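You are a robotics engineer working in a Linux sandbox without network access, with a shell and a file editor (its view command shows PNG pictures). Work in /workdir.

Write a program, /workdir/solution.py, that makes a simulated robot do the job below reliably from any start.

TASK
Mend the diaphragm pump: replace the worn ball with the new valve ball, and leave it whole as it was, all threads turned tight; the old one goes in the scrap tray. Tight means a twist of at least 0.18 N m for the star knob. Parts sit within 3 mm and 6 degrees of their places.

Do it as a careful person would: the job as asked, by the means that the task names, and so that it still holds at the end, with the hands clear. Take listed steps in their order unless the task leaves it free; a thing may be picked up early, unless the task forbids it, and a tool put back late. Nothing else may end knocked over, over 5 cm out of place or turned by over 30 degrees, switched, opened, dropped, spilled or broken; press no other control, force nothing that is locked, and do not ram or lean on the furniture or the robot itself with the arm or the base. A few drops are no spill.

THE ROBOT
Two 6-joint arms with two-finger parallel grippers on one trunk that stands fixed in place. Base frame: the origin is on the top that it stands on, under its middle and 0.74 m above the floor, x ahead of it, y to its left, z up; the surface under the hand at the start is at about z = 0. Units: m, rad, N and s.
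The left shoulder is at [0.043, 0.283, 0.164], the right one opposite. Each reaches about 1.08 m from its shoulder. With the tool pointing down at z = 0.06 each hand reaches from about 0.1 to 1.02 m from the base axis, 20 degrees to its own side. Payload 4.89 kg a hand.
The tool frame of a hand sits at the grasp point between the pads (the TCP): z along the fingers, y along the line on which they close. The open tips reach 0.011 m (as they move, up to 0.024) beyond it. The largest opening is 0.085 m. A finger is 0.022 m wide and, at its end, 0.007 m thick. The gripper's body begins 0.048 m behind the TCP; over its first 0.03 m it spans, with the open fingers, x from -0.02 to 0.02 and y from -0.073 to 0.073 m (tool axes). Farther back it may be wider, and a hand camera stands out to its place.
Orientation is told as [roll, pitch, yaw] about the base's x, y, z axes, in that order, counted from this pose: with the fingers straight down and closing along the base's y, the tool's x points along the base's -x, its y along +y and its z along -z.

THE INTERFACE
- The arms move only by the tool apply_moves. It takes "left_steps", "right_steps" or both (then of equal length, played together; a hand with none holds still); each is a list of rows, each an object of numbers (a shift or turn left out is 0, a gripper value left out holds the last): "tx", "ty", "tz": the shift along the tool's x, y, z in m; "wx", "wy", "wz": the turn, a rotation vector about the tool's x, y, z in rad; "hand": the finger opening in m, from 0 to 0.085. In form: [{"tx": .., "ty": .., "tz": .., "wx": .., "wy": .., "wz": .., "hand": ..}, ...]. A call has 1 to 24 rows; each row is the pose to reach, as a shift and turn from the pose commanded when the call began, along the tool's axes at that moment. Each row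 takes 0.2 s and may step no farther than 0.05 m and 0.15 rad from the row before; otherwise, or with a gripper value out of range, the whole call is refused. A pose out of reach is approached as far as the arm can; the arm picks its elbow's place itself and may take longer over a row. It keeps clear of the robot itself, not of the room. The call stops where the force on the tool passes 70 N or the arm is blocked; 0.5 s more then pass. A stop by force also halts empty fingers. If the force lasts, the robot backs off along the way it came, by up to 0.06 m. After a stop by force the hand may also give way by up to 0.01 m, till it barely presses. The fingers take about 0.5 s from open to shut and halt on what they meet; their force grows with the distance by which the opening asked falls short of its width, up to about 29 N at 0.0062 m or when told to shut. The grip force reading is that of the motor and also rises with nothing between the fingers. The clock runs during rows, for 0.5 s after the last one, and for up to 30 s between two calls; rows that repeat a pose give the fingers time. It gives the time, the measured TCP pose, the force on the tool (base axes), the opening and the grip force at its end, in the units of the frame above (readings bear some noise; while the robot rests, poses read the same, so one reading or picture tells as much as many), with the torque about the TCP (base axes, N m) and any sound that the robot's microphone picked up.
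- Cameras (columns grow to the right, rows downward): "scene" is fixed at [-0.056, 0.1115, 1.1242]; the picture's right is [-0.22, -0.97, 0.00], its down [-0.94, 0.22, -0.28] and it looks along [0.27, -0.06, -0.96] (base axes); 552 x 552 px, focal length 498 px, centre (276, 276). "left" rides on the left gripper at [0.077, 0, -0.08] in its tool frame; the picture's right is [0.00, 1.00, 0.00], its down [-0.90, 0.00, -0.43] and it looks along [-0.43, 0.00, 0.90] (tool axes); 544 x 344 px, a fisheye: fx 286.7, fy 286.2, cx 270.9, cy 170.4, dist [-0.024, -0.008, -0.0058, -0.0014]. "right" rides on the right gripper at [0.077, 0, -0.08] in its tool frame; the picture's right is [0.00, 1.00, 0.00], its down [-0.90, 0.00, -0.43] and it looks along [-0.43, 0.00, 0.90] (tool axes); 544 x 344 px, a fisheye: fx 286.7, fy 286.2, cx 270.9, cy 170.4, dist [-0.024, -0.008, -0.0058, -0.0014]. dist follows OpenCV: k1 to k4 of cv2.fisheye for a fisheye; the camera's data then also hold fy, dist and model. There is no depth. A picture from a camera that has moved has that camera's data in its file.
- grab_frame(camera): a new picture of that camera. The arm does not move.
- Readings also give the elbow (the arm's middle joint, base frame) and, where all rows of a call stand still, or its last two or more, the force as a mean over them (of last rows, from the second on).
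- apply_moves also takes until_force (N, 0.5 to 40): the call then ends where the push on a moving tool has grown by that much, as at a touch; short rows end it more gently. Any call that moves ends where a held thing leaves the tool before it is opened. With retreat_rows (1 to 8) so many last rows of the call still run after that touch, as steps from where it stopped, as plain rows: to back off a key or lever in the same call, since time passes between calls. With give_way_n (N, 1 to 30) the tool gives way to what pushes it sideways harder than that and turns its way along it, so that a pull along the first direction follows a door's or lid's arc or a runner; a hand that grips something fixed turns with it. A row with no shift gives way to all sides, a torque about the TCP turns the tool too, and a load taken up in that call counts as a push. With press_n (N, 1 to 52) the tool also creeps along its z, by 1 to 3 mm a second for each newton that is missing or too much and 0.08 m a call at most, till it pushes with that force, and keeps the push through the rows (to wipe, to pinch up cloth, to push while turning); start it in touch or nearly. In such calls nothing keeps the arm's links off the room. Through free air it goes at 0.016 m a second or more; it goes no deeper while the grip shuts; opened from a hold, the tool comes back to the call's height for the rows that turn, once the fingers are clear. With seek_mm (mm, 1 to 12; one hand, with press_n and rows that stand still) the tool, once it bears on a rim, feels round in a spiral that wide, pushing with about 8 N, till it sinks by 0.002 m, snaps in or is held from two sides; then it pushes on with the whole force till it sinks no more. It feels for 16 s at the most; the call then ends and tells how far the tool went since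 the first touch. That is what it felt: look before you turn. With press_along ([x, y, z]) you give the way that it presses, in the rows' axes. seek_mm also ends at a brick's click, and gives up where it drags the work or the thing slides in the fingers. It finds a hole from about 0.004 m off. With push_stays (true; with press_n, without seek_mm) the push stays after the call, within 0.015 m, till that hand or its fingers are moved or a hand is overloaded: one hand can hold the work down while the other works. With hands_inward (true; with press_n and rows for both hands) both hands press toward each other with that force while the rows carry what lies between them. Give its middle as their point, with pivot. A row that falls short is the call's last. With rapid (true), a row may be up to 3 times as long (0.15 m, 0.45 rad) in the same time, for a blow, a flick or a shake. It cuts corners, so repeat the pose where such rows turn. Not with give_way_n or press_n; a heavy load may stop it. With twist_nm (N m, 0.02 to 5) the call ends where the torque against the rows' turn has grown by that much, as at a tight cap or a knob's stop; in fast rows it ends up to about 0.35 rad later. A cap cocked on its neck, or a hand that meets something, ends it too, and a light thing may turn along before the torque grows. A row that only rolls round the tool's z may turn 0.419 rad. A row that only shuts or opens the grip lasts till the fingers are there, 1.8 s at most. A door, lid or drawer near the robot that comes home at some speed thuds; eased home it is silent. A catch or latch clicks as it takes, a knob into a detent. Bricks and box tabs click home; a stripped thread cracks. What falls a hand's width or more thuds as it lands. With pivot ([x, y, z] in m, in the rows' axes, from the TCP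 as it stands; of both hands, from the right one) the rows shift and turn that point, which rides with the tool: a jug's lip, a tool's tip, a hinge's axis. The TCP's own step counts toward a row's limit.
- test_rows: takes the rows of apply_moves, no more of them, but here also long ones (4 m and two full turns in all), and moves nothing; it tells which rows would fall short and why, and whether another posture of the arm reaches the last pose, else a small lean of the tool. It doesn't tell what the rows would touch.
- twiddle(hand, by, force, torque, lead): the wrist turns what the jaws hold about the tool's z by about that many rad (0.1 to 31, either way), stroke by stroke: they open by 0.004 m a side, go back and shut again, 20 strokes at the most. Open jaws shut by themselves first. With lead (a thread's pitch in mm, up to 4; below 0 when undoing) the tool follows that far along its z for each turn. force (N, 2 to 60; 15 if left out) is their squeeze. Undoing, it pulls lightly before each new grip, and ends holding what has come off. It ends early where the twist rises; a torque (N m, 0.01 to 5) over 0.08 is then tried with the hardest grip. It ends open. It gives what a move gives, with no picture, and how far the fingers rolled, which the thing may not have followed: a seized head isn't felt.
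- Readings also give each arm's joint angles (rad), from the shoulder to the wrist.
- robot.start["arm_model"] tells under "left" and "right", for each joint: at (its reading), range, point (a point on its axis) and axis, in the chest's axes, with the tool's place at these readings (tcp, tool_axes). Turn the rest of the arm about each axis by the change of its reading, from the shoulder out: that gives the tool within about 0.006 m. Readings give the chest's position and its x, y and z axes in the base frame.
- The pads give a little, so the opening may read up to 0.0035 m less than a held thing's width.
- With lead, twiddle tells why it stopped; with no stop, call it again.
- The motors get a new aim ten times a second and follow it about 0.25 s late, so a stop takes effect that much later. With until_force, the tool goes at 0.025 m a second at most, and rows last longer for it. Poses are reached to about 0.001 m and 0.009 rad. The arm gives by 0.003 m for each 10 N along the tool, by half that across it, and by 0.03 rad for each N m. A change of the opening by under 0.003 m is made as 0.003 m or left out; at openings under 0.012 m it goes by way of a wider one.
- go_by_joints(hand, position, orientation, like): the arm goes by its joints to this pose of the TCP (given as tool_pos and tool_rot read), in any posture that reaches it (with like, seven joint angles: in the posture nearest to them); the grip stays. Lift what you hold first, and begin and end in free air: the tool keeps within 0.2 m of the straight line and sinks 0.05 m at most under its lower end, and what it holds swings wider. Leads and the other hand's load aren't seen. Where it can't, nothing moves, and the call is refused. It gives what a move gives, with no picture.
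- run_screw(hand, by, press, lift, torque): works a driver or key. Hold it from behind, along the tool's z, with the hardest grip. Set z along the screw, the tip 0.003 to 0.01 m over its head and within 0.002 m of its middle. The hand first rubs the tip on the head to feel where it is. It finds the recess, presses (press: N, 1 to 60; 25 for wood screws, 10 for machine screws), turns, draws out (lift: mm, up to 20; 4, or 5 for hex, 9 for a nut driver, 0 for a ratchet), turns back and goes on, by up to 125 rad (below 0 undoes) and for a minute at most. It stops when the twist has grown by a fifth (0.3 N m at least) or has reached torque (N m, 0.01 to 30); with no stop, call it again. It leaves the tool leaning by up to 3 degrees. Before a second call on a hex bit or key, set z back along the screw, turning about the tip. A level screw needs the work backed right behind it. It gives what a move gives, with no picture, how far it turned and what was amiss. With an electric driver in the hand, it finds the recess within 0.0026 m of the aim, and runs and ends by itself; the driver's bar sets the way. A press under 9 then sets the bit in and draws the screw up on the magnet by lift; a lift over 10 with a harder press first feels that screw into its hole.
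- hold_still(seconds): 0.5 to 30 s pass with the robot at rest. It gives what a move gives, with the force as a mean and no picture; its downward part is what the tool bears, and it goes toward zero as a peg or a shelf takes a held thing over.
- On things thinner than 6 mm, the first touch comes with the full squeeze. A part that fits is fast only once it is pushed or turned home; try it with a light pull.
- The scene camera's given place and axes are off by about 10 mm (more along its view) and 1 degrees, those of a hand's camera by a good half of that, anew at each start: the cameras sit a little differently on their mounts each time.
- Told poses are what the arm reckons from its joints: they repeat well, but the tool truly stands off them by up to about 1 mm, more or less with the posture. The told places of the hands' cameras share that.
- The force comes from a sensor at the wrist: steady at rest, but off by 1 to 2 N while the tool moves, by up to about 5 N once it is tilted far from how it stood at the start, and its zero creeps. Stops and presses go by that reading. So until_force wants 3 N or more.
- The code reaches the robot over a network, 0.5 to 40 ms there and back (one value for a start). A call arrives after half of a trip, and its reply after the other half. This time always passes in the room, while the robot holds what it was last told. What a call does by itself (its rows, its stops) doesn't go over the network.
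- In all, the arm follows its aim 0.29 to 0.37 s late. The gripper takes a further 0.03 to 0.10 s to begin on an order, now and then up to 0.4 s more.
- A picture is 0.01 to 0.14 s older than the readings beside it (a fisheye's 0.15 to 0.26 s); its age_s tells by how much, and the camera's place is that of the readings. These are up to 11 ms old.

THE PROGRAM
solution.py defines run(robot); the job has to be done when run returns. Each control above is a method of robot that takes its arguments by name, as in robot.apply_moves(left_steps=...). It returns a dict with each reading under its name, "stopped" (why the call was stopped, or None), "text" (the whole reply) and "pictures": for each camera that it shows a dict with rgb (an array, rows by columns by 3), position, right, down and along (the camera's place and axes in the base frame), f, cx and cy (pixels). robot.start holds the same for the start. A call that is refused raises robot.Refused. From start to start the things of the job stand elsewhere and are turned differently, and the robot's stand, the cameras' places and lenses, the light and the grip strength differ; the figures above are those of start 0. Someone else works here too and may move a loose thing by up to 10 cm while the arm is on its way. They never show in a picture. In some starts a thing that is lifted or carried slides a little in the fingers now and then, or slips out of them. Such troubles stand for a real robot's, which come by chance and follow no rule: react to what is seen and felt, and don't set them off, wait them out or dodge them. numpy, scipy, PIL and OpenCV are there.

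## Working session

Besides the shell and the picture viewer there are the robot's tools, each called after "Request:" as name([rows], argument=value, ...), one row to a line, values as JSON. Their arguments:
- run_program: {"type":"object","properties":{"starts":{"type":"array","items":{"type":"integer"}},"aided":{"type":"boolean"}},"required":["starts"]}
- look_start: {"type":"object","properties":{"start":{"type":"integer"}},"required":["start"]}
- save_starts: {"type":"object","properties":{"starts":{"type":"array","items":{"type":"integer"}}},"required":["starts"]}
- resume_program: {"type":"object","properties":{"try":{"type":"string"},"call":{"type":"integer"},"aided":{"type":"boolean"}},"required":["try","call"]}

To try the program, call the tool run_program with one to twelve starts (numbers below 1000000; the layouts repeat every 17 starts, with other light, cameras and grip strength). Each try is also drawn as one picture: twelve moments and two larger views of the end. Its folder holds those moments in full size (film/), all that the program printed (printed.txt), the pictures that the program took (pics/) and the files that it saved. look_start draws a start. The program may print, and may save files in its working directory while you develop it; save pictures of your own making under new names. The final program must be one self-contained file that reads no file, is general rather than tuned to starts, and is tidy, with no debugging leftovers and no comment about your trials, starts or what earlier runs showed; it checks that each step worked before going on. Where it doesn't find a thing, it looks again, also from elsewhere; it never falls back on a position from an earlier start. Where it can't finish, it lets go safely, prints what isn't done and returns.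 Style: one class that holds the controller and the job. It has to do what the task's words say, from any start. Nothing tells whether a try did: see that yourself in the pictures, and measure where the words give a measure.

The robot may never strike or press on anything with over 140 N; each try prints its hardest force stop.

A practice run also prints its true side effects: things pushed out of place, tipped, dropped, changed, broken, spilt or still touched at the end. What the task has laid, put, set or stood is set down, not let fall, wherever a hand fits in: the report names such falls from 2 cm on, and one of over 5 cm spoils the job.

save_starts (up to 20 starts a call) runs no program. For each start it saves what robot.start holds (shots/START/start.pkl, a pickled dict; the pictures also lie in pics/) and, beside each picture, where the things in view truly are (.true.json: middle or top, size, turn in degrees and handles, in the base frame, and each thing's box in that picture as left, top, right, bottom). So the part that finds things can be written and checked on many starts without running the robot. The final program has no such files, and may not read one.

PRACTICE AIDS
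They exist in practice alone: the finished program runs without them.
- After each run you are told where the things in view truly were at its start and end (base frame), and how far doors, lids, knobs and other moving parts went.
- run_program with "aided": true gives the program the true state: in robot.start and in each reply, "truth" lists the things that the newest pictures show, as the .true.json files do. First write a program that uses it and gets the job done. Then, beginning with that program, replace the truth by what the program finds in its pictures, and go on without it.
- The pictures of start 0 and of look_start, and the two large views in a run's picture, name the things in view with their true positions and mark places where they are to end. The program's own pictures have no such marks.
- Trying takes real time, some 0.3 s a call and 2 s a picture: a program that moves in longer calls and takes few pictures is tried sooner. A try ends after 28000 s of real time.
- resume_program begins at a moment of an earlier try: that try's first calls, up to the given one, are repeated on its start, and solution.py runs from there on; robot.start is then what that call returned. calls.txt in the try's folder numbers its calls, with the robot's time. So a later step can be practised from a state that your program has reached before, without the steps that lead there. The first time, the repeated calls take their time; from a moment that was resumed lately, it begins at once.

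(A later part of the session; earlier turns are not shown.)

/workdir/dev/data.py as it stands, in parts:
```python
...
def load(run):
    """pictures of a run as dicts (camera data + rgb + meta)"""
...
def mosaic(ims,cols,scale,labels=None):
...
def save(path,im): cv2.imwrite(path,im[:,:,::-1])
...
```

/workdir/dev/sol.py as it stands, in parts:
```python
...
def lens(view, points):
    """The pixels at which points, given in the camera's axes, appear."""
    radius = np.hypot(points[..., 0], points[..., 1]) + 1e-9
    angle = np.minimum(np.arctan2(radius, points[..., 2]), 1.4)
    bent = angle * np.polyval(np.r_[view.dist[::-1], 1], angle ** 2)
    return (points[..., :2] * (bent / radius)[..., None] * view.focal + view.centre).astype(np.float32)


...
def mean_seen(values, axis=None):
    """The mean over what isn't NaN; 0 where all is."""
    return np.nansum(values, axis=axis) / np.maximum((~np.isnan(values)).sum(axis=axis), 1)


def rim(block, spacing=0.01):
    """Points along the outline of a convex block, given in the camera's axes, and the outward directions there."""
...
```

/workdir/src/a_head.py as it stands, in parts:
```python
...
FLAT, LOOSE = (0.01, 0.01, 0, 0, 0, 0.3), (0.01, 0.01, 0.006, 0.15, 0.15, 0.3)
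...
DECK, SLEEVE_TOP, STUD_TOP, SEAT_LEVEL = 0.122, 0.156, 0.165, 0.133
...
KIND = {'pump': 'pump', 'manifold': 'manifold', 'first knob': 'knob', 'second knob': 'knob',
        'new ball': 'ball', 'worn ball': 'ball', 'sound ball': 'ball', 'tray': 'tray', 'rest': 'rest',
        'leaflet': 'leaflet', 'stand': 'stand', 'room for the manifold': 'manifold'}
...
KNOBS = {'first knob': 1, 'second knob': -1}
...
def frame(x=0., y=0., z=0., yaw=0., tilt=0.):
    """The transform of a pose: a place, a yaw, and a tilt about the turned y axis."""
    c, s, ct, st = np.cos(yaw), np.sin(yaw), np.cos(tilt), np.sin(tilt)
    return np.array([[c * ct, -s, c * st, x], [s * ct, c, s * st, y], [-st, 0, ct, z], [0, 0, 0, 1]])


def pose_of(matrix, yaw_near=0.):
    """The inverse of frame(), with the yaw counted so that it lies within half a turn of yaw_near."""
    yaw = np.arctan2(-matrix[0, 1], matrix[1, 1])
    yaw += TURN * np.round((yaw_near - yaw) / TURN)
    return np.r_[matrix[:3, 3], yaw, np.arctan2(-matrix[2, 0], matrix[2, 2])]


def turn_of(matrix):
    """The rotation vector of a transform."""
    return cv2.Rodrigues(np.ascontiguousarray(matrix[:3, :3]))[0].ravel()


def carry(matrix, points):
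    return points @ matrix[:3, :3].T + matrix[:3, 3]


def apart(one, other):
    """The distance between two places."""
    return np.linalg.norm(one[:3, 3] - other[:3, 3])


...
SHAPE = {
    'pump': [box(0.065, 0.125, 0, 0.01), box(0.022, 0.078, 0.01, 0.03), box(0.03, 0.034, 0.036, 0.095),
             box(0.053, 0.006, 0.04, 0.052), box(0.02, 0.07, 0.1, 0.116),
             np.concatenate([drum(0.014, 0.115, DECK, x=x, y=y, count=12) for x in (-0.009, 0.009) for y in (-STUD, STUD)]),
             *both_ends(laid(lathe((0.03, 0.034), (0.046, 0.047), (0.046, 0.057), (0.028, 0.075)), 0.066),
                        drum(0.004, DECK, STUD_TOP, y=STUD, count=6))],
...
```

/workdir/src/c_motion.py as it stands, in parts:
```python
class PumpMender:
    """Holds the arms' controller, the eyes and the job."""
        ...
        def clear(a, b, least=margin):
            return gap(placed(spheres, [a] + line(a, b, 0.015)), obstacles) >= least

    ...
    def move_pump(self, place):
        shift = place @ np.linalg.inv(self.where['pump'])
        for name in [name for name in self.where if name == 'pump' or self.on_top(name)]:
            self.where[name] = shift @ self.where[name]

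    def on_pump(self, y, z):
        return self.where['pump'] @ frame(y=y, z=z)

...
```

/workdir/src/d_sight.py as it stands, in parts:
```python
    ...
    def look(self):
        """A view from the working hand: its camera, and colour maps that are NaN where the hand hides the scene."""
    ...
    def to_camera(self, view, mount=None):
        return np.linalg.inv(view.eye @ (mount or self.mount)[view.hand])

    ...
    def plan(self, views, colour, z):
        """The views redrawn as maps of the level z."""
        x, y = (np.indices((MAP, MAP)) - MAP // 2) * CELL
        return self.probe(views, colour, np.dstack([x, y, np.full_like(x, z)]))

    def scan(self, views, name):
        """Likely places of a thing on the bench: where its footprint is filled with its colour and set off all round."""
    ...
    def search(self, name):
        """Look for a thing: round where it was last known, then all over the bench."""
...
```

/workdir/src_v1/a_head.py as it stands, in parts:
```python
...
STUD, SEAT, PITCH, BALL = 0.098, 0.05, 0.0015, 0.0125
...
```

```bash
cd /workdir; cat dev/core0.py; cat dev/t3.py; cat dev/fake.py; cat dev/lg.sh dev/pr.sh
```

```text
"""prototype of the vision core"""
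import cv2, numpy as np, sys
from types import SimpleNamespace
sys.path.insert(0,'/workdir/dev')
exec(open('/workdir/src_v1/a_head.py').read())

def ramp(values, low, high):
    return np.clip((values - low) / (high - low), 0, 1)

def tones(rgb):
    log = np.log(cv2.GaussianBlur(rgb.astype(np.float32), (0, 0), 0.9) + 8)
    return log @ np.array([[1, 0, -1], [0.5, -1, 0.5], [1 / 3] * 3], np.float32).T

def bench_tone(tone, guess=None):
    pixels = tone[::4, ::4].reshape(-1, 3)
    pixels = pixels[pixels[:, 2] > np.median(pixels[:, 2]) - 0.3]
    if guess is None:
        guess = np.median(pixels[pixels[:, 1] < np.percentile(pixels[:, 1], 35)], axis=0)
    for _ in range(3):
        alike = (np.abs(pixels - guess)[:, :2] < [0.06, 0.02]).all(axis=1)
        guess = np.median(pixels[alike], axis=0)
    return guess

def looks(tone):
    warm, tint, light = np.moveaxis(tone, -1, 0)
    solid = np.maximum(ramp(tint, 0.008, 0.048), ramp(np.abs(warm), 0.1, 0.3))
    bright = np.exp(light)
    solid = np.maximum(solid, ramp(bright / (cv2.dilate(bright * (1 - solid), np.ones((7, 7))) + 1e-3), 0.9, 0.2))
    plain = solid * ramp(np.abs(warm), 0.3, 0.18)
    return {'solid': solid, 'dark': solid * ramp(light, -0.1, -0.6), 'white': plain * ramp(light, -0.7, -0.2),
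            'brown': ramp(warm, 0.2, 0.45) * ramp(tint, 0.4, 0.2), 'red': ramp(tint, 0.15, 0.35), 'blue': ramp(warm, -0.25, -0.5)}

def lens(view, points):
    radius = np.hypot(points[..., 0], points[..., 1]) + 1e-9
    angle = np.minimum(np.arctan2(radius, points[..., 2]), 1.4)
    bent = angle * np.polyval(np.r_[view.dist[::-1], 1], angle ** 2)
    return (points[..., :2] * (bent / radius)[..., None] * view.focal + view.centre).astype(np.float32)

def sample(image, pixels):
    return cv2.remap(image, pixels, None, cv2.INTER_LINEAR, borderValue=float('nan'))

def rim(piece, spacing=0.01):
    """Points along the outline of a convex piece given in camera axes, and the outward directions there."""
    corners = piece[cv2.convexHull((piece[:, :2] / np.maximum(piece[:, 2:], 0.01)).astype(np.float32), returnPoints=False)[:, 0]]
    sides = np.roll(corners, -1, 0) - corners
    outward = np.cross(sides, corners)
    size = np.linalg.norm(outward, axis=1) + 1e-12
    run = np.r_[0, np.cumsum(size / (corners ** 2).sum(axis=1))]
    side, share = np.divmod(np.interp(np.arange(spacing / 2, run[-1], spacing), run, np.arange(len(run))), 1)
    side = side.astype(int)
    return corners[side] + sides[side] * share[:, None], (outward / size[:, None])[side]

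def finger(opening, side):
    half = opening / 2
    tip = -np.interp(opening, [0.025, 0.05, 0.085], [0.024, 0.021, 0.011])
    pad = box(0.011, 0.004, tip, tip + 0.04, y=side * (half + 0.004))
    link = np.r_[box(0.02, 0.016, tip + 0.04, tip + 0.041, y=side * (half + 0.017)), box(0.02, 0.035, 0.07, 0.071, y=side * 0.04)]
    return [pad, link]

def make_view(p, guess=None):
    eye = np.eye(4); u, _, vt = np.linalg.svd(np.array([p['right'], p['down'], p['along']], float).T)
    eye[:3, :3] = u @ vt; eye[:3, 3] = p['position']
    hand = p.get('cam') or p.get('hand')
    v = SimpleNamespace(eye=eye, hand=hand, focal=np.array([p['f'], p['fy']]), centre=np.array([p['cx'], p['cy']]), dist=np.array(p['dist']), rgb=p['rgb'], p=p)
    tone = tones(p['rgb']); v.bench = bench_tone(tone, guess)
    hidden = np.ones(tone.shape[:2], np.uint8)
    cv2.circle(hidden, tuple(map(int, v.centre)), 290, 0, -1)
    if 'read' in p:
        r = p['read']; roll, pitch, yaw = r[hand + '_tool_rot']
        v.H = frame(*r[hand + '_tool_pos'], yaw, pitch) @ rigid(turn=(roll, 0, 0))
        for side in (-1, 1):
            for piece in finger(r[hand + '_gripper_width'], side):
                cv2.fillPoly(hidden, [lens(v, rim(carry(np.linalg.inv(eye) @ v.H, piece))[0]).astype(np.int32)], 1)
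    v.hidden = cv2.dilate(hidden, np.ones((9, 9))) > 0
    v.looks = {k: np.where(v.hidden, np.nan, m).astype(np.float32) for k, m in looks(tone - v.bench.astype(np.float32)).items()}
    return v

def edges(view, eye, pieces, look, reach):
    rims = [rim(carry(np.linalg.inv(eye), piece)) for piece in pieces]
    points, outward = (np.concatenate(part) for part in zip(*rims))
    which = np.concatenate([np.full(len(r[0]), i) for i, r in enumerate(rims)])
    pixel = np.linalg.norm(points, axis=1, keepdims=True) / view.focal[0]
    steps = np.arange(-reach - 3, reach + 4)
    across = lens(view, points[:, None] + (outward * pixel)[:, None] * steps[:, None])
    body = np.zeros(view.rgb.shape[:2], np.float32)
    for r in rims:
        if len(r[0]): cv2.fillPoly(body, [(lens(view, r[0]) * 8).astype(np.int32)], 1, shift=3)
    profile = sample(view.looks[look], across)
    mid = reach + 3
    seen = (sample(body, across[:, mid + 2:mid + 4]).max(axis=1) < 0.3) & ~np.isnan(profile[:, mid - 3:mid + 4]).any(axis=1)
    profile = profile[seen]
    drop = np.nan_to_num(cv2.filter2D(profile, -1, np.array([[1, 1, 0, -1, -1]], np.float32) / 2)[:, 2:-2]) if seen.any() else np.zeros((0, 2 * reach + 3))
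    best = (drop[:, 1:-1] - 0.3 * np.abs(steps[3:-3]) / reach).argmax(axis=1) + 1
    a, b, c = (drop[np.arange(len(best)), best + k] for k in (-1, 0, 1))
    miss = best - reach - 1 + np.clip((c - a) / np.maximum(2 * (2 * b - a - c), 1e-3), -1, 1)
    return SimpleNamespace(points=points[seen], lever=(outward / pixel)[seen], miss=miss, strength=np.clip(b, 0, 1) * (b > 0.3), which=which[seen],
                           inside=profile[:, mid - 3])

def fit(views, mount, pieces, place, look, slack, reaches=(14, 10, 6, 3, 2, 2)):
    start, mount0 = place.copy(), mount.copy(); total = np.zeros(12); slack = np.array(slack, float)
    for reach in reaches:
        rows, miss, weight, E = [], [], [], []
        for view in views:
            eye = view.eye @ mount
            e = edges(view, eye, [carry(place, piece) for piece in pieces], look, reach); E.append(e)
            lever, arm = e.lever @ eye[:3, :3].T, carry(eye, e.points) - place[:3, 3]
            rows.append(np.c_[lever, np.cross(arm, lever), -e.lever, -np.cross(e.points, e.lever)])
            miss.append(e.miss); weight.append(e.strength)
        rows, miss, weight = np.concatenate(rows) * slack, np.concatenate(miss), np.concatenate(weight)
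        step = np.zeros(12)
        for _ in range(4):
            w = weight / (1 + ((miss - rows @ step) / (0.3 * reach)) ** 2) / 4
            step = np.linalg.solve(rows.T @ (rows * w[:, None]) + np.eye(12), rows.T @ (w * miss) - total)
        total += step; step = step * slack
        place = rigid(place[:3, 3] + step[:3], step[3:6]) @ rigid(-place[:3, 3]) @ place
        mount = mount @ rigid(step[6:9], step[9:])
    return place, mount, E, ((np.abs(miss) < 1.2) & (weight > 0)).mean()

def overlay(view, mount, pieces, look='solid', scale=3, reach=3):
    eye = view.eye @ mount
    im = cv2.resize(view.rgb, None, fx=scale, fy=scale, interpolation=cv2.INTER_CUBIC)
    for piece in pieces:
        for u in lens(view, rim(carry(np.linalg.inv(eye), piece))[0]): cv2.circle(im, tuple(((u + 0.5) * scale - 0.5).round().astype(int).tolist()), 1, (0, 255, 255), -1)
    e = edges(view, eye, pieces, look, reach)
    for u, s, m in zip(lens(view, e.points), e.strength, e.miss):
        cv2.circle(im, tuple(((u + 0.5) * scale - 0.5).round().astype(int).tolist()), 2, (255, 0, 0) if s == 0 else (0, 255, 0) if abs(m) < 1.2 else (255, 255, 0), -1)
    return im

def lathe(profile, y=0., count=20, phase=0.):
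    return np.concatenate([ring(r, z, count, y=y, phase=phase) for r, z in profile])
def lying(points, z):
    return points[:, [0, 2, 1]] + [0, 0, z]
def views_of(run, pick=None):
    from data import load
    S = load('/workdir/runs/' + run); ref = {}; out = []
    for i, p in enumerate(S):
        if p.get('model') != 'fisheye': out.append(None); continue
        h = p.get('cam') or p.get('hand')
        if pick is not None and h in ref and not pick(i, p): out.append(None); continue
        v = make_view(p, ref.get(h)); ref.setdefault(h, v.bench); v.i = i; v.tag = p.get('tag'); out.append(v)
    return out
def true_place(t):
    if 'top' in t: return frame(t['top'][0], t['top'][1], 0, np.radians(t['yaw'] + 90))
    c = np.array(t['centre']); yaw = np.radians(t['yaw'])
    if 'ball' in t['name'] and 'rest' not in t['name']: return frame(*c)
    if 'knob' in t['name']: return frame(*c, yaw) @ frame(-0.0012, 0, -0.011)
    return frame(c[0], c[1], c[2] - t['size'][2] / 2, yaw + np.pi / 2)
def start_truth(s, name):
    import glob, json
    for f in glob.glob(f'/workdir/shots/{s % 17}/**/*.true.json', recursive=True):
        d = json.load(open(f))
        for t in (d if isinstance(d, list) else d.get('things', [])):
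            if t['name'] == name: return t
from shapes0 import *
from data import mosaic,save
import pickle
P,M=pickle.load(open('cal.pkl','rb'))
P.update(neck=0.013,hexz=0.042,dz=0.116,rib=0.007,ribz=0.032)
def crop(v,m,centre,half,pieces,size=520):
    """pinhole view toward centre, with wire overlay"""
    eye=v.eye@m; d=centre-eye[:3,3]; dist=np.linalg.norm(d); z=d/dist; x=np.cross(z,[0,0,1]); x/=np.linalg.norm(x); y=np.cross(z,x)
    g=np.linspace(-half,half,size); X,Y=np.meshgrid(g,g)
    pts=centre+X[...,None]*x+Y[...,None]*y
    im=cv2.remap(v.rgb,lens(v,carry(np.linalg.inv(eye),pts)),None,cv2.INTER_CUBIC)
    im=(255*(im/255.)**0.6).astype(np.uint8)
    for p in pieces:
        q=(p-eye[:3,3])@np.array([x,y,z]).T; u=(q[:,:2]/q[:,2:]*dist/half+1)*(size-1)/2
        cv2.polylines(im,[(cv2.convexHull(u.astype(np.float32))*8).astype(np.int32)],True,(255,255,0),1,cv2.LINE_AA,3)
    return im
def body(P):
    out=[box(0.065,0.125,0,0.01),box(0.026,0.034,0.036,0.1)]
    for e in (-1,1): out.append(lying(lathe([(0.03,e*0.034),(0.044,e*0.046),(0.046,e*0.048),(0.046,e*0.056),(0.038,e*0.066),(0.02,e*0.075)]),0.066))
    return out+pump(P)[1:2]
if __name__=='__main__':
  ims=[]
  for run,idx in (('015_start3',(27,33,16,43)),('015_start4',(33,32,38,43)),('015_start1',(16,19,24,26))):
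    V=views_of(run,lambda i,p:i in idx or i==8)
    t=[t for t in V[8].p['truth'] if t['name']=='outlet manifold'][0]; T=true_place(t); T[2,3]=0
    for i in idx:
        if i>=len(V): continue
        v=V[i]; ims.append(crop(v,M[run,v.hand],T[:3,3]+[0,0,0.06],0.1,[carry(T,p) for p in body(P)]))
  save('/workdir/v/a.png',mosaic(ims,4,0.85))
# kinematic stand-in for quick planner checks (no physics)
import pickle,sys,time,numpy as np
sys.path.insert(0,'/workdir')
import solution as S
st=pickle.load(open('/workdir/shots/0/start.pkl','rb'))
class R: start=st
m=S.PumpMender(R())
t=time.time()
for h,p,q in [('left',[0.165,0.148,0.185,-3.456,0],[0.721,-0.543,0,2.372,1.829,1.567,-2.728]),('right',[0.023,-0.101,0.028,1.57,0],[1.251,-0.094,0,2.606,2.512,1.566,-0.318])]:
    print(np.round(m.posture(h,np.array(p))[0],3),q)
print(time.time()-t, m.at, len(S.hand_shape(0.04)), len(S.load_shape('manifold')))
#!/bin/sh
# lg.sh rundir from to : the log between two clock times, shortened
awk -v a=$2 -v b=$3 '$1+0>=a && $1+0<=b' $1/log.txt | grep -v -e hold_still -e 'NOT IN' | sed "s/stopped in row \([0-9]*\) ([a-z]* hand): the force on the tool changed.*/TOUCH \1/; s/apply_moves//; s/'size': \[[^]]*\], //; s/  */ /g" | cut -c1-${4:-210}
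#!/bin/bash
cut -c1-${2:-330} $1/printed.txt | sed 's/left_//g; s/ q \[[^]]*\] t / t /; s/the force on the tool changed.*as the tool got/TOUCH/; s/stop None//' | grep -v -E "^right_|^chest"
```

```bash
cd /workdir; cat > dev/mk.sh <<'EOF'
#!/bin/sh
# mk.sh [aid] : build solution.py (with the logging subclass if "aid") and dev/sol.py
cd /workdir
cat src/a_head.py src/b_vision.py src/c_motion.py src/d_sight.py src/e_job.py > dev/sol.py
if [ "$1" = aid ]; then cat dev/sol.py src/x_aid.py > solution.py; fi
if [ "$1" = final ]; then cp dev/sol.py solution.py; fi
EOF
chmod +x dev/mk.sh; dev/mk.sh
cat > dev/off.py <<'EOF'
"""offline harness: the real class, fed with recorded pictures"""
import sys,pickle,time,re,glob,json,numpy as np,cv2
sys.path.insert(0,'/workdir/dev')
from sol import *
from data import load,mosaic,save
np.set_printoptions(suppress=True,linewidth=200,precision=4)
class Fake:
    class Refused(Exception): pass
    def __init__(s,n): s.start=pickle.load(open(f'/workdir/shots/{n%17}/start.pkl','rb'))
    def hold_still(s,seconds): return dict(s.p['read'],stopped=None,text='')
    def grab_frame(s,camera): return {'pictures':{camera:s.p}}
def rig(run):
    n=int(re.search(r'start(\d+)',run).group(1)); r=Fake(n); m=PumpMender(r); m.S=load('/workdir/runs/'+run); m.n=n
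    return m
def view(m,i):
    p=m.S[i]; m.robot.p=p; m.hand=p['cam']; m.held=p.get('held'); m.in_hand=p.get('in_hand',np.eye(4))
    v=m.look(); v.p=p; v.rgb=p['rgb']; v.i=i; m.held=None
    return v
TRUE = {'knob': ('star knob',), 'manifold': ('outlet manifold',), 'ball': ('valve ball', 'worn ball'),
        'tray': ('scrap tray',), 'rest': ('ball rest',), 'leaflet': ('leaflet',),'pump':('outlet manifold',)}
def true_place(t, kind):
    if 'top' in t: return frame(t['top'][0], t['top'][1], 0, np.radians(t['yaw'] + 90))
    c = np.array(t['centre']); yaw = np.radians(t['yaw'])
    if kind == 'ball': return frame(*c)
    if kind == 'knob': return frame(*c, yaw) @ frame(-0.0012, 0, -0.011)
    return frame(c[0], c[1], 0 if kind=='pump' else c[2] - t['size'][2] / 2, yaw + np.pi / 2)
def err(name,place,views):
    kind=KIND[name]; ts=[t for v in views for t in (v.p['truth'] or []) if t['name'] in TRUE[kind] and (t['name']=='worn ball')==(name=='worn ball')]
    if not ts: return 'no truth'
    t=min(ts,key=lambda t:apart(true_place(t,kind),place)); T=true_place(t,kind)
    per={'knob':72,'ball':1e-9}.get(kind,180)
    dy=(np.degrees(pose_of(place)[3]-pose_of(T)[3])+per/2)%per-per/2
    return 'd(mm) %s dyaw %.1f tilt %.0f/%s'%(np.round((place-T)[:3,3]*1000,1),dy,np.degrees(np.arccos(np.clip(place[2,2],-1,1))),t.get('tilt'))
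def overlay(m,v,names=None,scale=2):
    im=cv2.resize(v.rgb,None,fx=scale,fy=scale,interpolation=cv2.INTER_CUBIC)
    for name,place in (names or m.where).items():
        for b in SHAPE[KIND[name]]:
            q=carry(m.to_camera(v)@place,b)
            if q[:,2].max()<0.01: continue
            u=lens(v,rim(q)[0]); cv2.polylines(im,[(((u+0.5)*scale-0.5)*8).astype(np.int32)],True,(255,255,0),1,cv2.LINE_AA,3)
    return im
EOF
cat > dev/o1.py <<'EOF'
from off import *
for run in sys.argv[1:]:
    m=rig(run); print('==',run,[(p['cam'][0],p['tag']) for p in m.S[:15]])
    t=time.process_time(); V=[view(m,i) for i,p in enumerate(m.S) if p['tag']=='survey']; print('look',(time.process_time()-t)/len(V))
    F=[]; fit0=m.fit
    def fit(*a,**k):
        f=fit0(*a,**k); F.append(round(f.quality,2)); return f
    m.fit=fit
    def find(name,V):
        F.clear(); t=time.process_time(); ok=m.find(name,V)
        print(' ',name,ok,'%.1fs'%(time.process_time()-t),sorted(F)[::-1][:8],len(F),err(name,m.where[name],V) if ok else '')
    find('pump',V); m.where['manifold']=m.on_pump(0,DECK); find('leaflet',V)
    for hand in 'right','left':
        V+=[view(m,i) for i,p in enumerate(m.S) if p['tag']=='pump' and p['cam']==hand][:3]
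        f=m.fit([v for v in V if v.hand==hand],'pump',m.where['pump'],FLAT,(14,10,6,3,2,2)); m.mount=f.mount; m.hand=hand; m.move_pump(f.place)
        print(' ',hand,round(f.quality,2),err('pump',f.place,V),np.round(f.mount[hand][:3,3]*1000,1),np.round(np.degrees(turn_of(f.mount[hand])),2))
    for name in 'leaflet','rest',*KNOBS,'tray','new ball': find(name,V)
EOF
cd dev; python3 o1.py 015_start1 015_start3 015_start4 015_start6
```

```text
== 015_start1 [('l', 'survey'), ('l', 'survey'), ('l', 'survey'), ('r', 'survey'), ('r', 'survey'), ('r', 'survey'), ('r', 'pump'), ('r', 'pump'), ('r', 'pump'), ('r', 'pump'), ('l', 'pump'), ('l', 'pump'), ('l', 'pump'), ('l', 'pump'), ('l', 'hand first knob')]
look 0.025380892333333332
  pump True 1.9s [np.float64(0.9), np.float64(0.89), np.float64(0.54), np.float64(0.35), np.float64(-0.87)] 5 d(mm) [-0.8  0.8  0. ] dyaw 0.1 tilt 0/0
  leaflet True 1.7s [np.float64(0.96), np.float64(0.95), np.float64(0.95), np.float64(0.38), np.float64(0.38), np.float64(0.31), np.float64(0.24), np.float64(0.22)] 10 d(mm) [-1.2  1.3 -0.5] dyaw -0.2 tilt 0/0
  right 0.87 d(mm) [-0.   0.3  0. ] dyaw 0.1 tilt 0/0 [-2.4  2.6 -0.3] [0.18 0.36 0.35]
  left 0.88 d(mm) [-0.3  0.9  0. ] dyaw 0.2 tilt 0/0 [-4.6  2.1 -2.1] [-0.47  0.28 -0.88]
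  leaflet True 2.9s [np.float64(0.96), np.float64(0.96), np.float64(0.96), np.float64(0.44), np.float64(0.43), np.float64(0.29), np.float64(0.29), np.float64(0.27)] 10 d(mm) [ 0.2  0.5 -0.5] dyaw -0.1 tilt 0/0
  rest True 1.7s [np.float64(0.93), np.float64(0.93), np.float64(0.93), np.float64(0.22), np.float64(0.19)] 5 d(mm) [-0.4  0.5  0. ] dyaw 0.2 tilt 0/0
  first knob True 0.5s [np.float64(0.89), np.float64(0.89), np.float64(0.88), np.float64(0.22)] 4 d(mm) [-0.6  0.3 -1.1] dyaw -0.1 tilt 0/0
  second knob True 0.5s [np.float64(0.66), np.float64(0.66), np.float64(0.65), np.float64(0.12)] 4 d(mm) [-0.3  0.6 -1.1] dyaw 1.1 tilt 0/0
  tray True 1.9s [np.float64(0.98), np.float64(0.97), np.float64(0.97), np.float64(0.85), np.float64(-0.0)] 5 d(mm) [-0.5  0.4  0. ] dyaw -0.3 tilt 0/None
  new ball True 0.9s [np.float64(1.0), np.float64(1.0), np.float64(0.12), np.float64(0.08), np.float64(0.06), np.float64(0.06), 0.0, 0.0] 8 d(mm) [-0.1  1.3 -0.4] dyaw 0.0 tilt 0/0
== 015_start3 [('l', 'survey'), ('l', 'survey'), ('l', 'survey'), ('r', 'survey'), ('r', 'survey'), ('r', 'survey'), ('r', 'pump'), ('r', 'pump'), ('r', 'pump'), ('r', 'pump'), ('l', 'pump'), ('l', 'pump'), ('l', 'pump'), ('l', 'pump'), ('r', 'hand first knob')]
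look 0.023516006166666752
  pump True 1.5s [np.float64(0.84), np.float64(0.84), np.float64(0.2), np.float64(0.1), np.float64(-0.1)] 5 d(mm) [-1.3 -0.5  0. ] dyaw 0.2 tilt 0/0
  leaflet True 1.4s [np.float64(0.77), np.float64(0.61), np.float64(0.53), np.float64(0.52), np.float64(0.44), np.float64(0.37), np.float64(0.36), np.float64(0.35)] 10 no truth
  right 0.81 d(mm) [-0.8  0.1  0. ] dyaw 0.1 tilt 0/0 [-3.  -9.9  6.5] [0.51 0.73 0.54]
  left 0.81 d(mm) [-1.7 -0.5  0. ] dyaw 0.1 tilt 0/0 [ 6.   5.5 -6.5] [ 0.34 -0.22  0.08]
  leaflet True 2.3s [np.float64(0.68), np.float64(0.66), np.float64(0.59), np.float64(0.53), np.float64(0.53), np.float64(0.51), np.float64(0.51), np.float64(0.47)] 10 d(mm) [ 663.3 -360.9   -0.5] dyaw 10.9 tilt 0/0
  rest True 1.5s [np.float64(0.94), np.float64(0.94), np.float64(0.94), np.float64(0.27), np.float64(0.21)] 5 d(mm) [-1.  -0.7  0. ] dyaw 0.1 tilt 0/0
  first knob True 0.4s [np.float64(0.77), np.float64(0.76), np.float64(0.75), np.float64(0.17)] 4 d(mm) [-1.1 -0.7 -0.4] dyaw -0.2 tilt 0/0
  second knob True 0.4s [np.float64(0.86), np.float64(0.85), np.float64(0.85), np.float64(0.26)] 4 d(mm) [-1.   0.4 -1. ] dyaw 0.2 tilt 0/0
  tray True 1.6s [np.float64(0.97), np.float64(0.97), np.float64(0.97), np.float64(0.96), np.float64(0.2)] 5 d(mm) [-1.3  0.3  0. ] dyaw -0.1 tilt 0/None
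  new ball True 0.9s [np.float64(1.0), np.float64(1.0), np.float64(0.49), np.float64(0.48), np.float64(0.45), np.float64(0.43), np.float64(0.12), 0.0] 8 d(mm) [-0.7 -0.8 -0.4] dyaw 0.0 tilt 0/0
== 015_start4 [('l', 'survey'), ('l', 'survey'), ('l', 'survey'), ('r', 'survey'), ('r', 'survey'), ('r', 'survey'), ('r', 'pump'), ('r', 'pump'), ('r', 'pump'), ('r', 'pump'), ('l', 'pump'), ('l', 'pump'), ('l', 'pump'), ('l', 'pump'), ('l', 'hand first knob')]
look 0.018933331833333494
  pump True 1.5s [np.float64(0.88), np.float64(0.88), np.float64(0.88), np.float64(0.87), np.float64(0.43)] 5 d(mm) [ 0.2 -0.7  0. ] dyaw 0.2 tilt 0/0
  leaflet True 1.5s [np.float64(0.99), np.float64(0.99), np.float64(0.99), np.float64(0.99), np.float64(0.76), np.float64(0.76), np.float64(0.76), np.float64(0.76)] 10 d(mm) [ 1.6  0.2 -0.5] dyaw -0.3 tilt 0/0
  right 0.86 d(mm) [-0.2 -0.5  0. ] dyaw 0.1 tilt 0/0 [-6.   4.5 -1.5] [-0.07 -0.02  0.22]
  left 0.86 d(mm) [ 0.5 -0.6  0. ] dyaw 0.1 tilt 0/0 [-3.6 -0.8 -8.1] [-0.18  0.26  0.36]
  leaflet True 2.5s [np.float64(0.99), np.float64(0.99), np.float64(0.99), np.float64(0.76), np.float64(0.76), np.float64(0.13), np.float64(-0.02), np.float64(-0.03)] 10 d(mm) [ 2.4  1.2 -0.5] dyaw -0.5 tilt 0/0
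  rest True 1.4s [np.float64(0.97), np.float64(0.96), np.float64(0.96), np.float64(0.26), np.float64(0.23)] 5 d(mm) [ 0.2 -0.5  0. ] dyaw 0.1 tilt 0/0
  first knob True 0.4s [np.float64(0.8), np.float64(0.79), np.float64(0.78), np.float64(0.28)] 4 d(mm) [-0.2 -1.1 -0.6] dyaw -0.7 tilt 0/0
  second knob True 0.4s [np.float64(0.58), np.float64(0.58), np.float64(0.58), np.float64(0.18)] 4 d(mm) [ 0.3 -0.4 -0.5] dyaw 0.4 tilt 0/0
  tray True 1.6s [np.float64(0.95), np.float64(0.95), np.float64(0.93), np.float64(0.06), np.float64(-0.02)] 5 d(mm) [ 1.  -2.4  0. ] dyaw 0.5 tilt 0/None
  new ball True 0.8s [np.float64(0.58), np.float64(0.56), np.float64(0.5), np.float64(0.49), np.float64(0.07), np.float64(0.07), np.float64(0.0), 0.0] 8 d(mm) [167.3 228.4  -0.4] dyaw 0.0 tilt 0/0
== 015_start6 [('l', 'survey'), ('l', 'survey'), ('l', 'survey'), ('r', 'survey'), ('r', 'survey'), ('r', 'survey'), ('r', 'pump'), ('r', 'pump'), ('r', 'pump'), ('r', 'pump'), ('l', 'pump'), ('l', 'pump'), ('l', 'pump'), ('l', 'pump'), ('l', 'hand first knob')]
look 0.018490195666667358
  pump True 1.5s [np.float64(0.86), np.float64(0.85), np.float64(0.39), np.float64(0.36), np.float64(0.35)] 5 d(mm) [0.7 0.6 0. ] dyaw 0.0 tilt 0/0
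  leaflet True 1.5s [np.float64(0.97), np.float64(0.97), np.float64(0.97), np.float64(0.96), np.float64(0.53), np.float64(0.51), np.float64(0.51), np.float64(0.5)] 10 d(mm) [ 3.6  1.7 -0.5] dyaw -0.0 tilt 0/0
  right 0.87 d(mm) [ 0.1 -0.   0. ] dyaw 0.1 tilt 0/0 [-1.2  6.4  0.1] [-0.08  0.39  0.26]
  left 0.87 d(mm) [0.6 0.9 0. ] dyaw 0.0 tilt 0/0 [1.2 0.1 5.1] [0.48 0.37 0.01]
  leaflet True 2.4s [np.float64(0.96), np.float64(0.96), np.float64(0.5), np.float64(0.5), np.float64(0.32), np.float64(0.21), np.float64(0.16), np.float64(-0.54)] 10 d(mm) [ 3.8  0.1 -0.5] dyaw -0.0 tilt 0/0
  rest True 1.5s [np.float64(0.94), np.float64(0.94), np.float64(0.93), np.float64(0.22), np.float64(0.2)] 5 d(mm) [ 0.3 -0.   0. ] dyaw 0.1 tilt 0/0
  first knob True 0.4s [np.float64(0.86), np.float64(0.84), np.float64(0.84), np.float64(0.17)] 4 d(mm) [ 0.   0.4 -0.7] dyaw -0.4 tilt 0/0
  second knob True 0.4s [np.float64(0.6), np.float64(0.58), np.float64(0.57), np.float64(0.12)] 4 d(mm) [ 0.3  0.6 -0.5] dyaw -0.1 tilt 0/0
  tray True 1.7s [np.float64(0.99), np.float64(0.99), np.float64(0.99), np.float64(0.76), np.float64(0.1)] 5 d(mm) [ 0.5 -0.1  0. ] dyaw 0.1 tilt 0/None
  new ball True 0.8s [np.float64(1.0), np.float64(1.0), np.float64(0.63), np.float64(0.5), np.float64(0.07), np.float64(0.05), 0.0, 0.0] 8 d(mm) [ 0.3 -0.9 -0.4] dyaw 0.0 tilt 0/0
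```

```bash
cd /workdir/dev; cat >> off.py <<'EOF'
def surveyed(run,npump=3):
    m=rig(run); V=[view(m,i) for i,p in enumerate(m.S) if p['tag']=='survey']
    m.find('pump',V); m.where['manifold']=m.on_pump(0,DECK)
    for hand in 'right','left':
        V+=[view(m,i) for i,p in enumerate(m.S) if p['tag']=='pump' and p['cam']==hand][:npump]
        f=m.fit([v for v in V if v.hand==hand],'pump',m.where['pump'],FLAT,(14,10,6,3,2,2)); m.mount=f.mount; m.hand=hand; m.move_pump(f.place); m.pump_for[hand]=f.place
    return m,V
EOF
cat > o2.py <<'EOF'
from off import *
m,V=surveyed('015_start4')
m.where['new ball']=frame(0.051,-0.067,BALL)
print([np.round(s[:2,3],3) for s in m.scan(V,'new ball')])
f=m.fit(V,'new ball',m.where['new ball'],FLAT); print(f.quality,f.place[:3,3])
save('../v/a.png',mosaic([overlay(m,v,{'new ball':m.where['new ball']},1) for v in V],3,1.0))
EOF
python3 o2.py
```

```text
[array([-0.45 ,  0.462]), array([-0.063,  0.72 ]), array([ 0.444, -0.228]), array([0.216, 0.159]), array([ 0.666, -0.456])]
1.0 [ 0.0506 -0.0683  0.0125]
```

View /workdir/v/a.png

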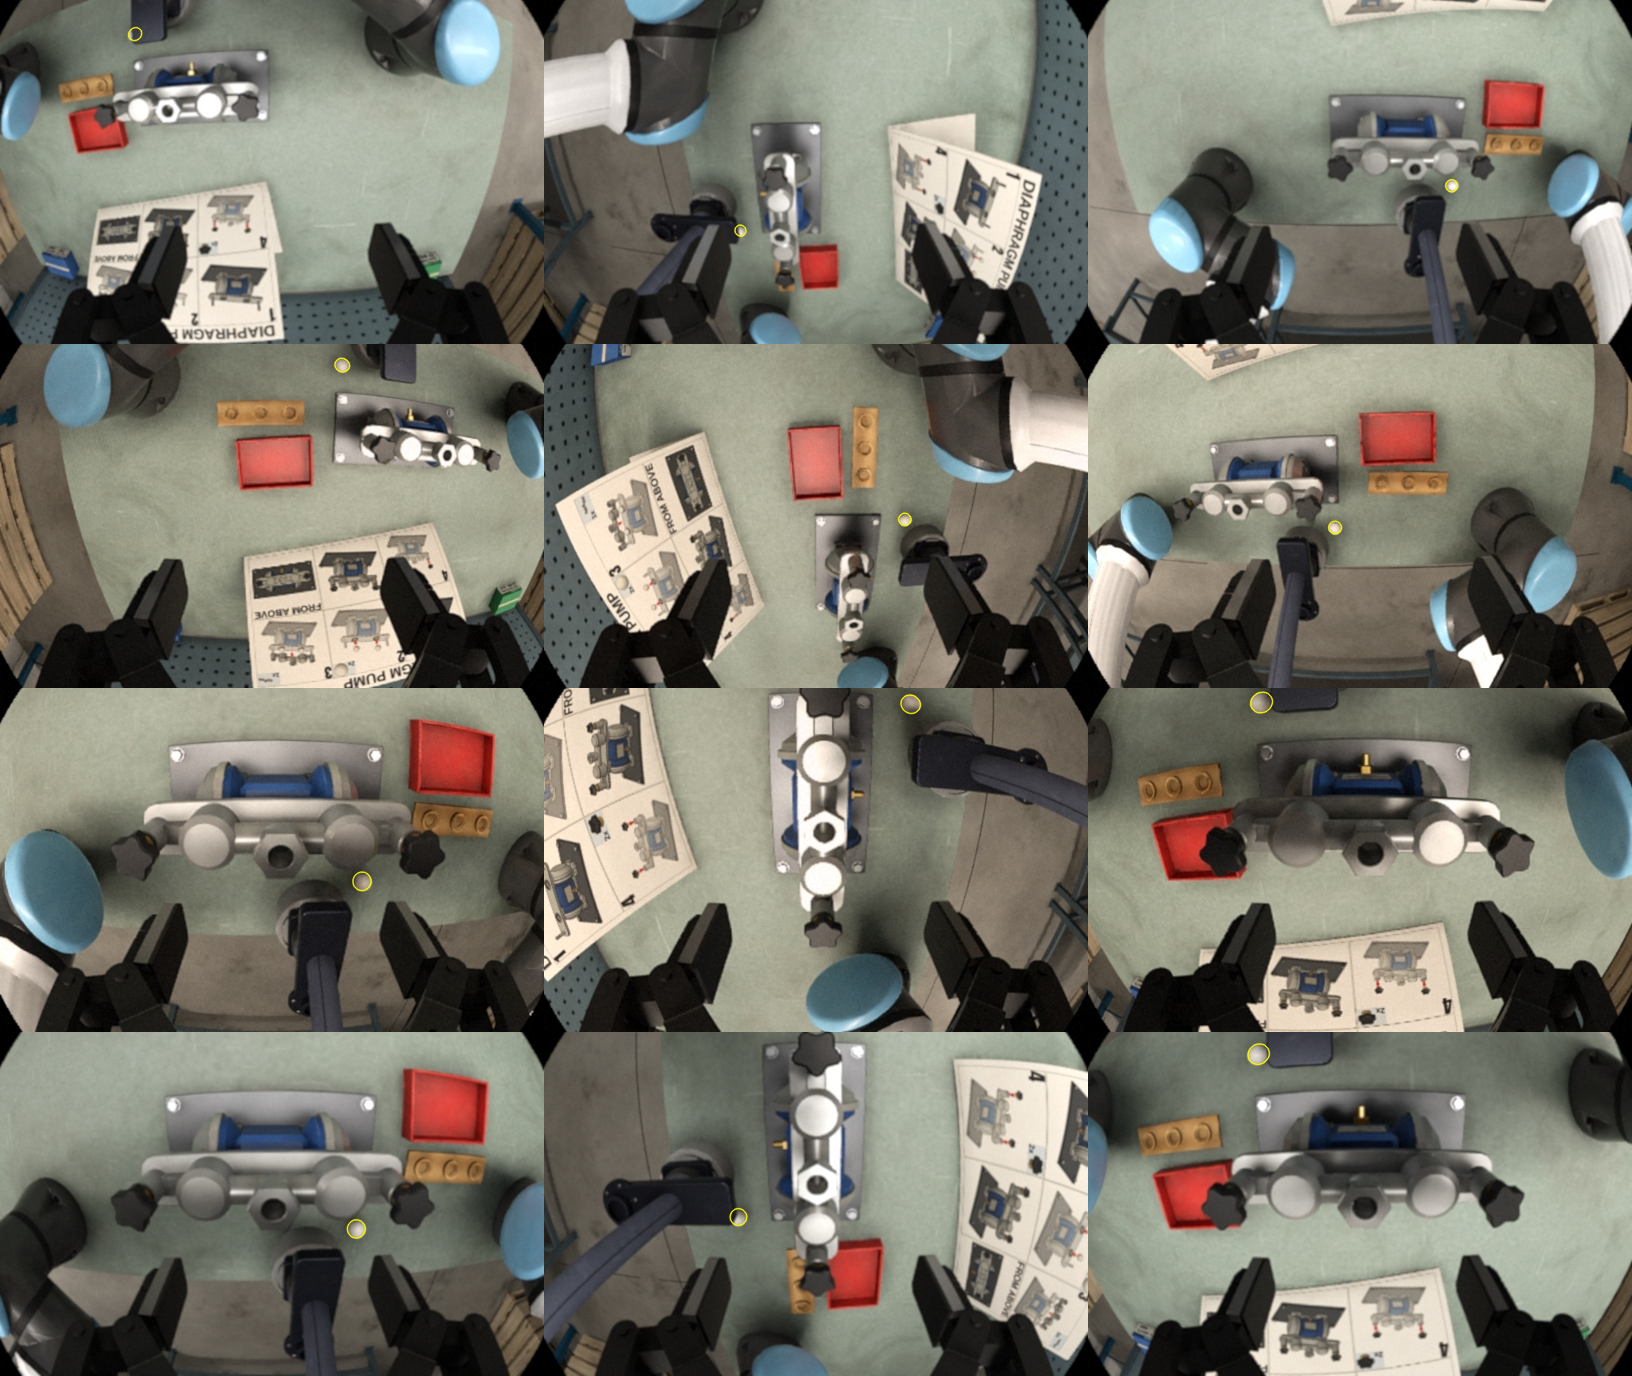

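```bash
cd /workdir/dev; cat > o2.py <<'EOF'
from off import *
ims=[]
for run in ('015_start4','015_start3'):
    m,V=surveyed(run)
    filled=np.nan_to_num(np.fmin.reduce(m.plan(V,'solid',0.012))); col=mean_seen(m.plan(V,'white',0.012),axis=0)
    for a in (filled,col,filled*col): ims.append(np.dstack([(a[::-1,::-1]*255).astype(np.uint8)]*3))
save('../v/a.png',mosaic(ims,3,1.1))
EOF
python3 o2.py
```

```text
(no output)
```

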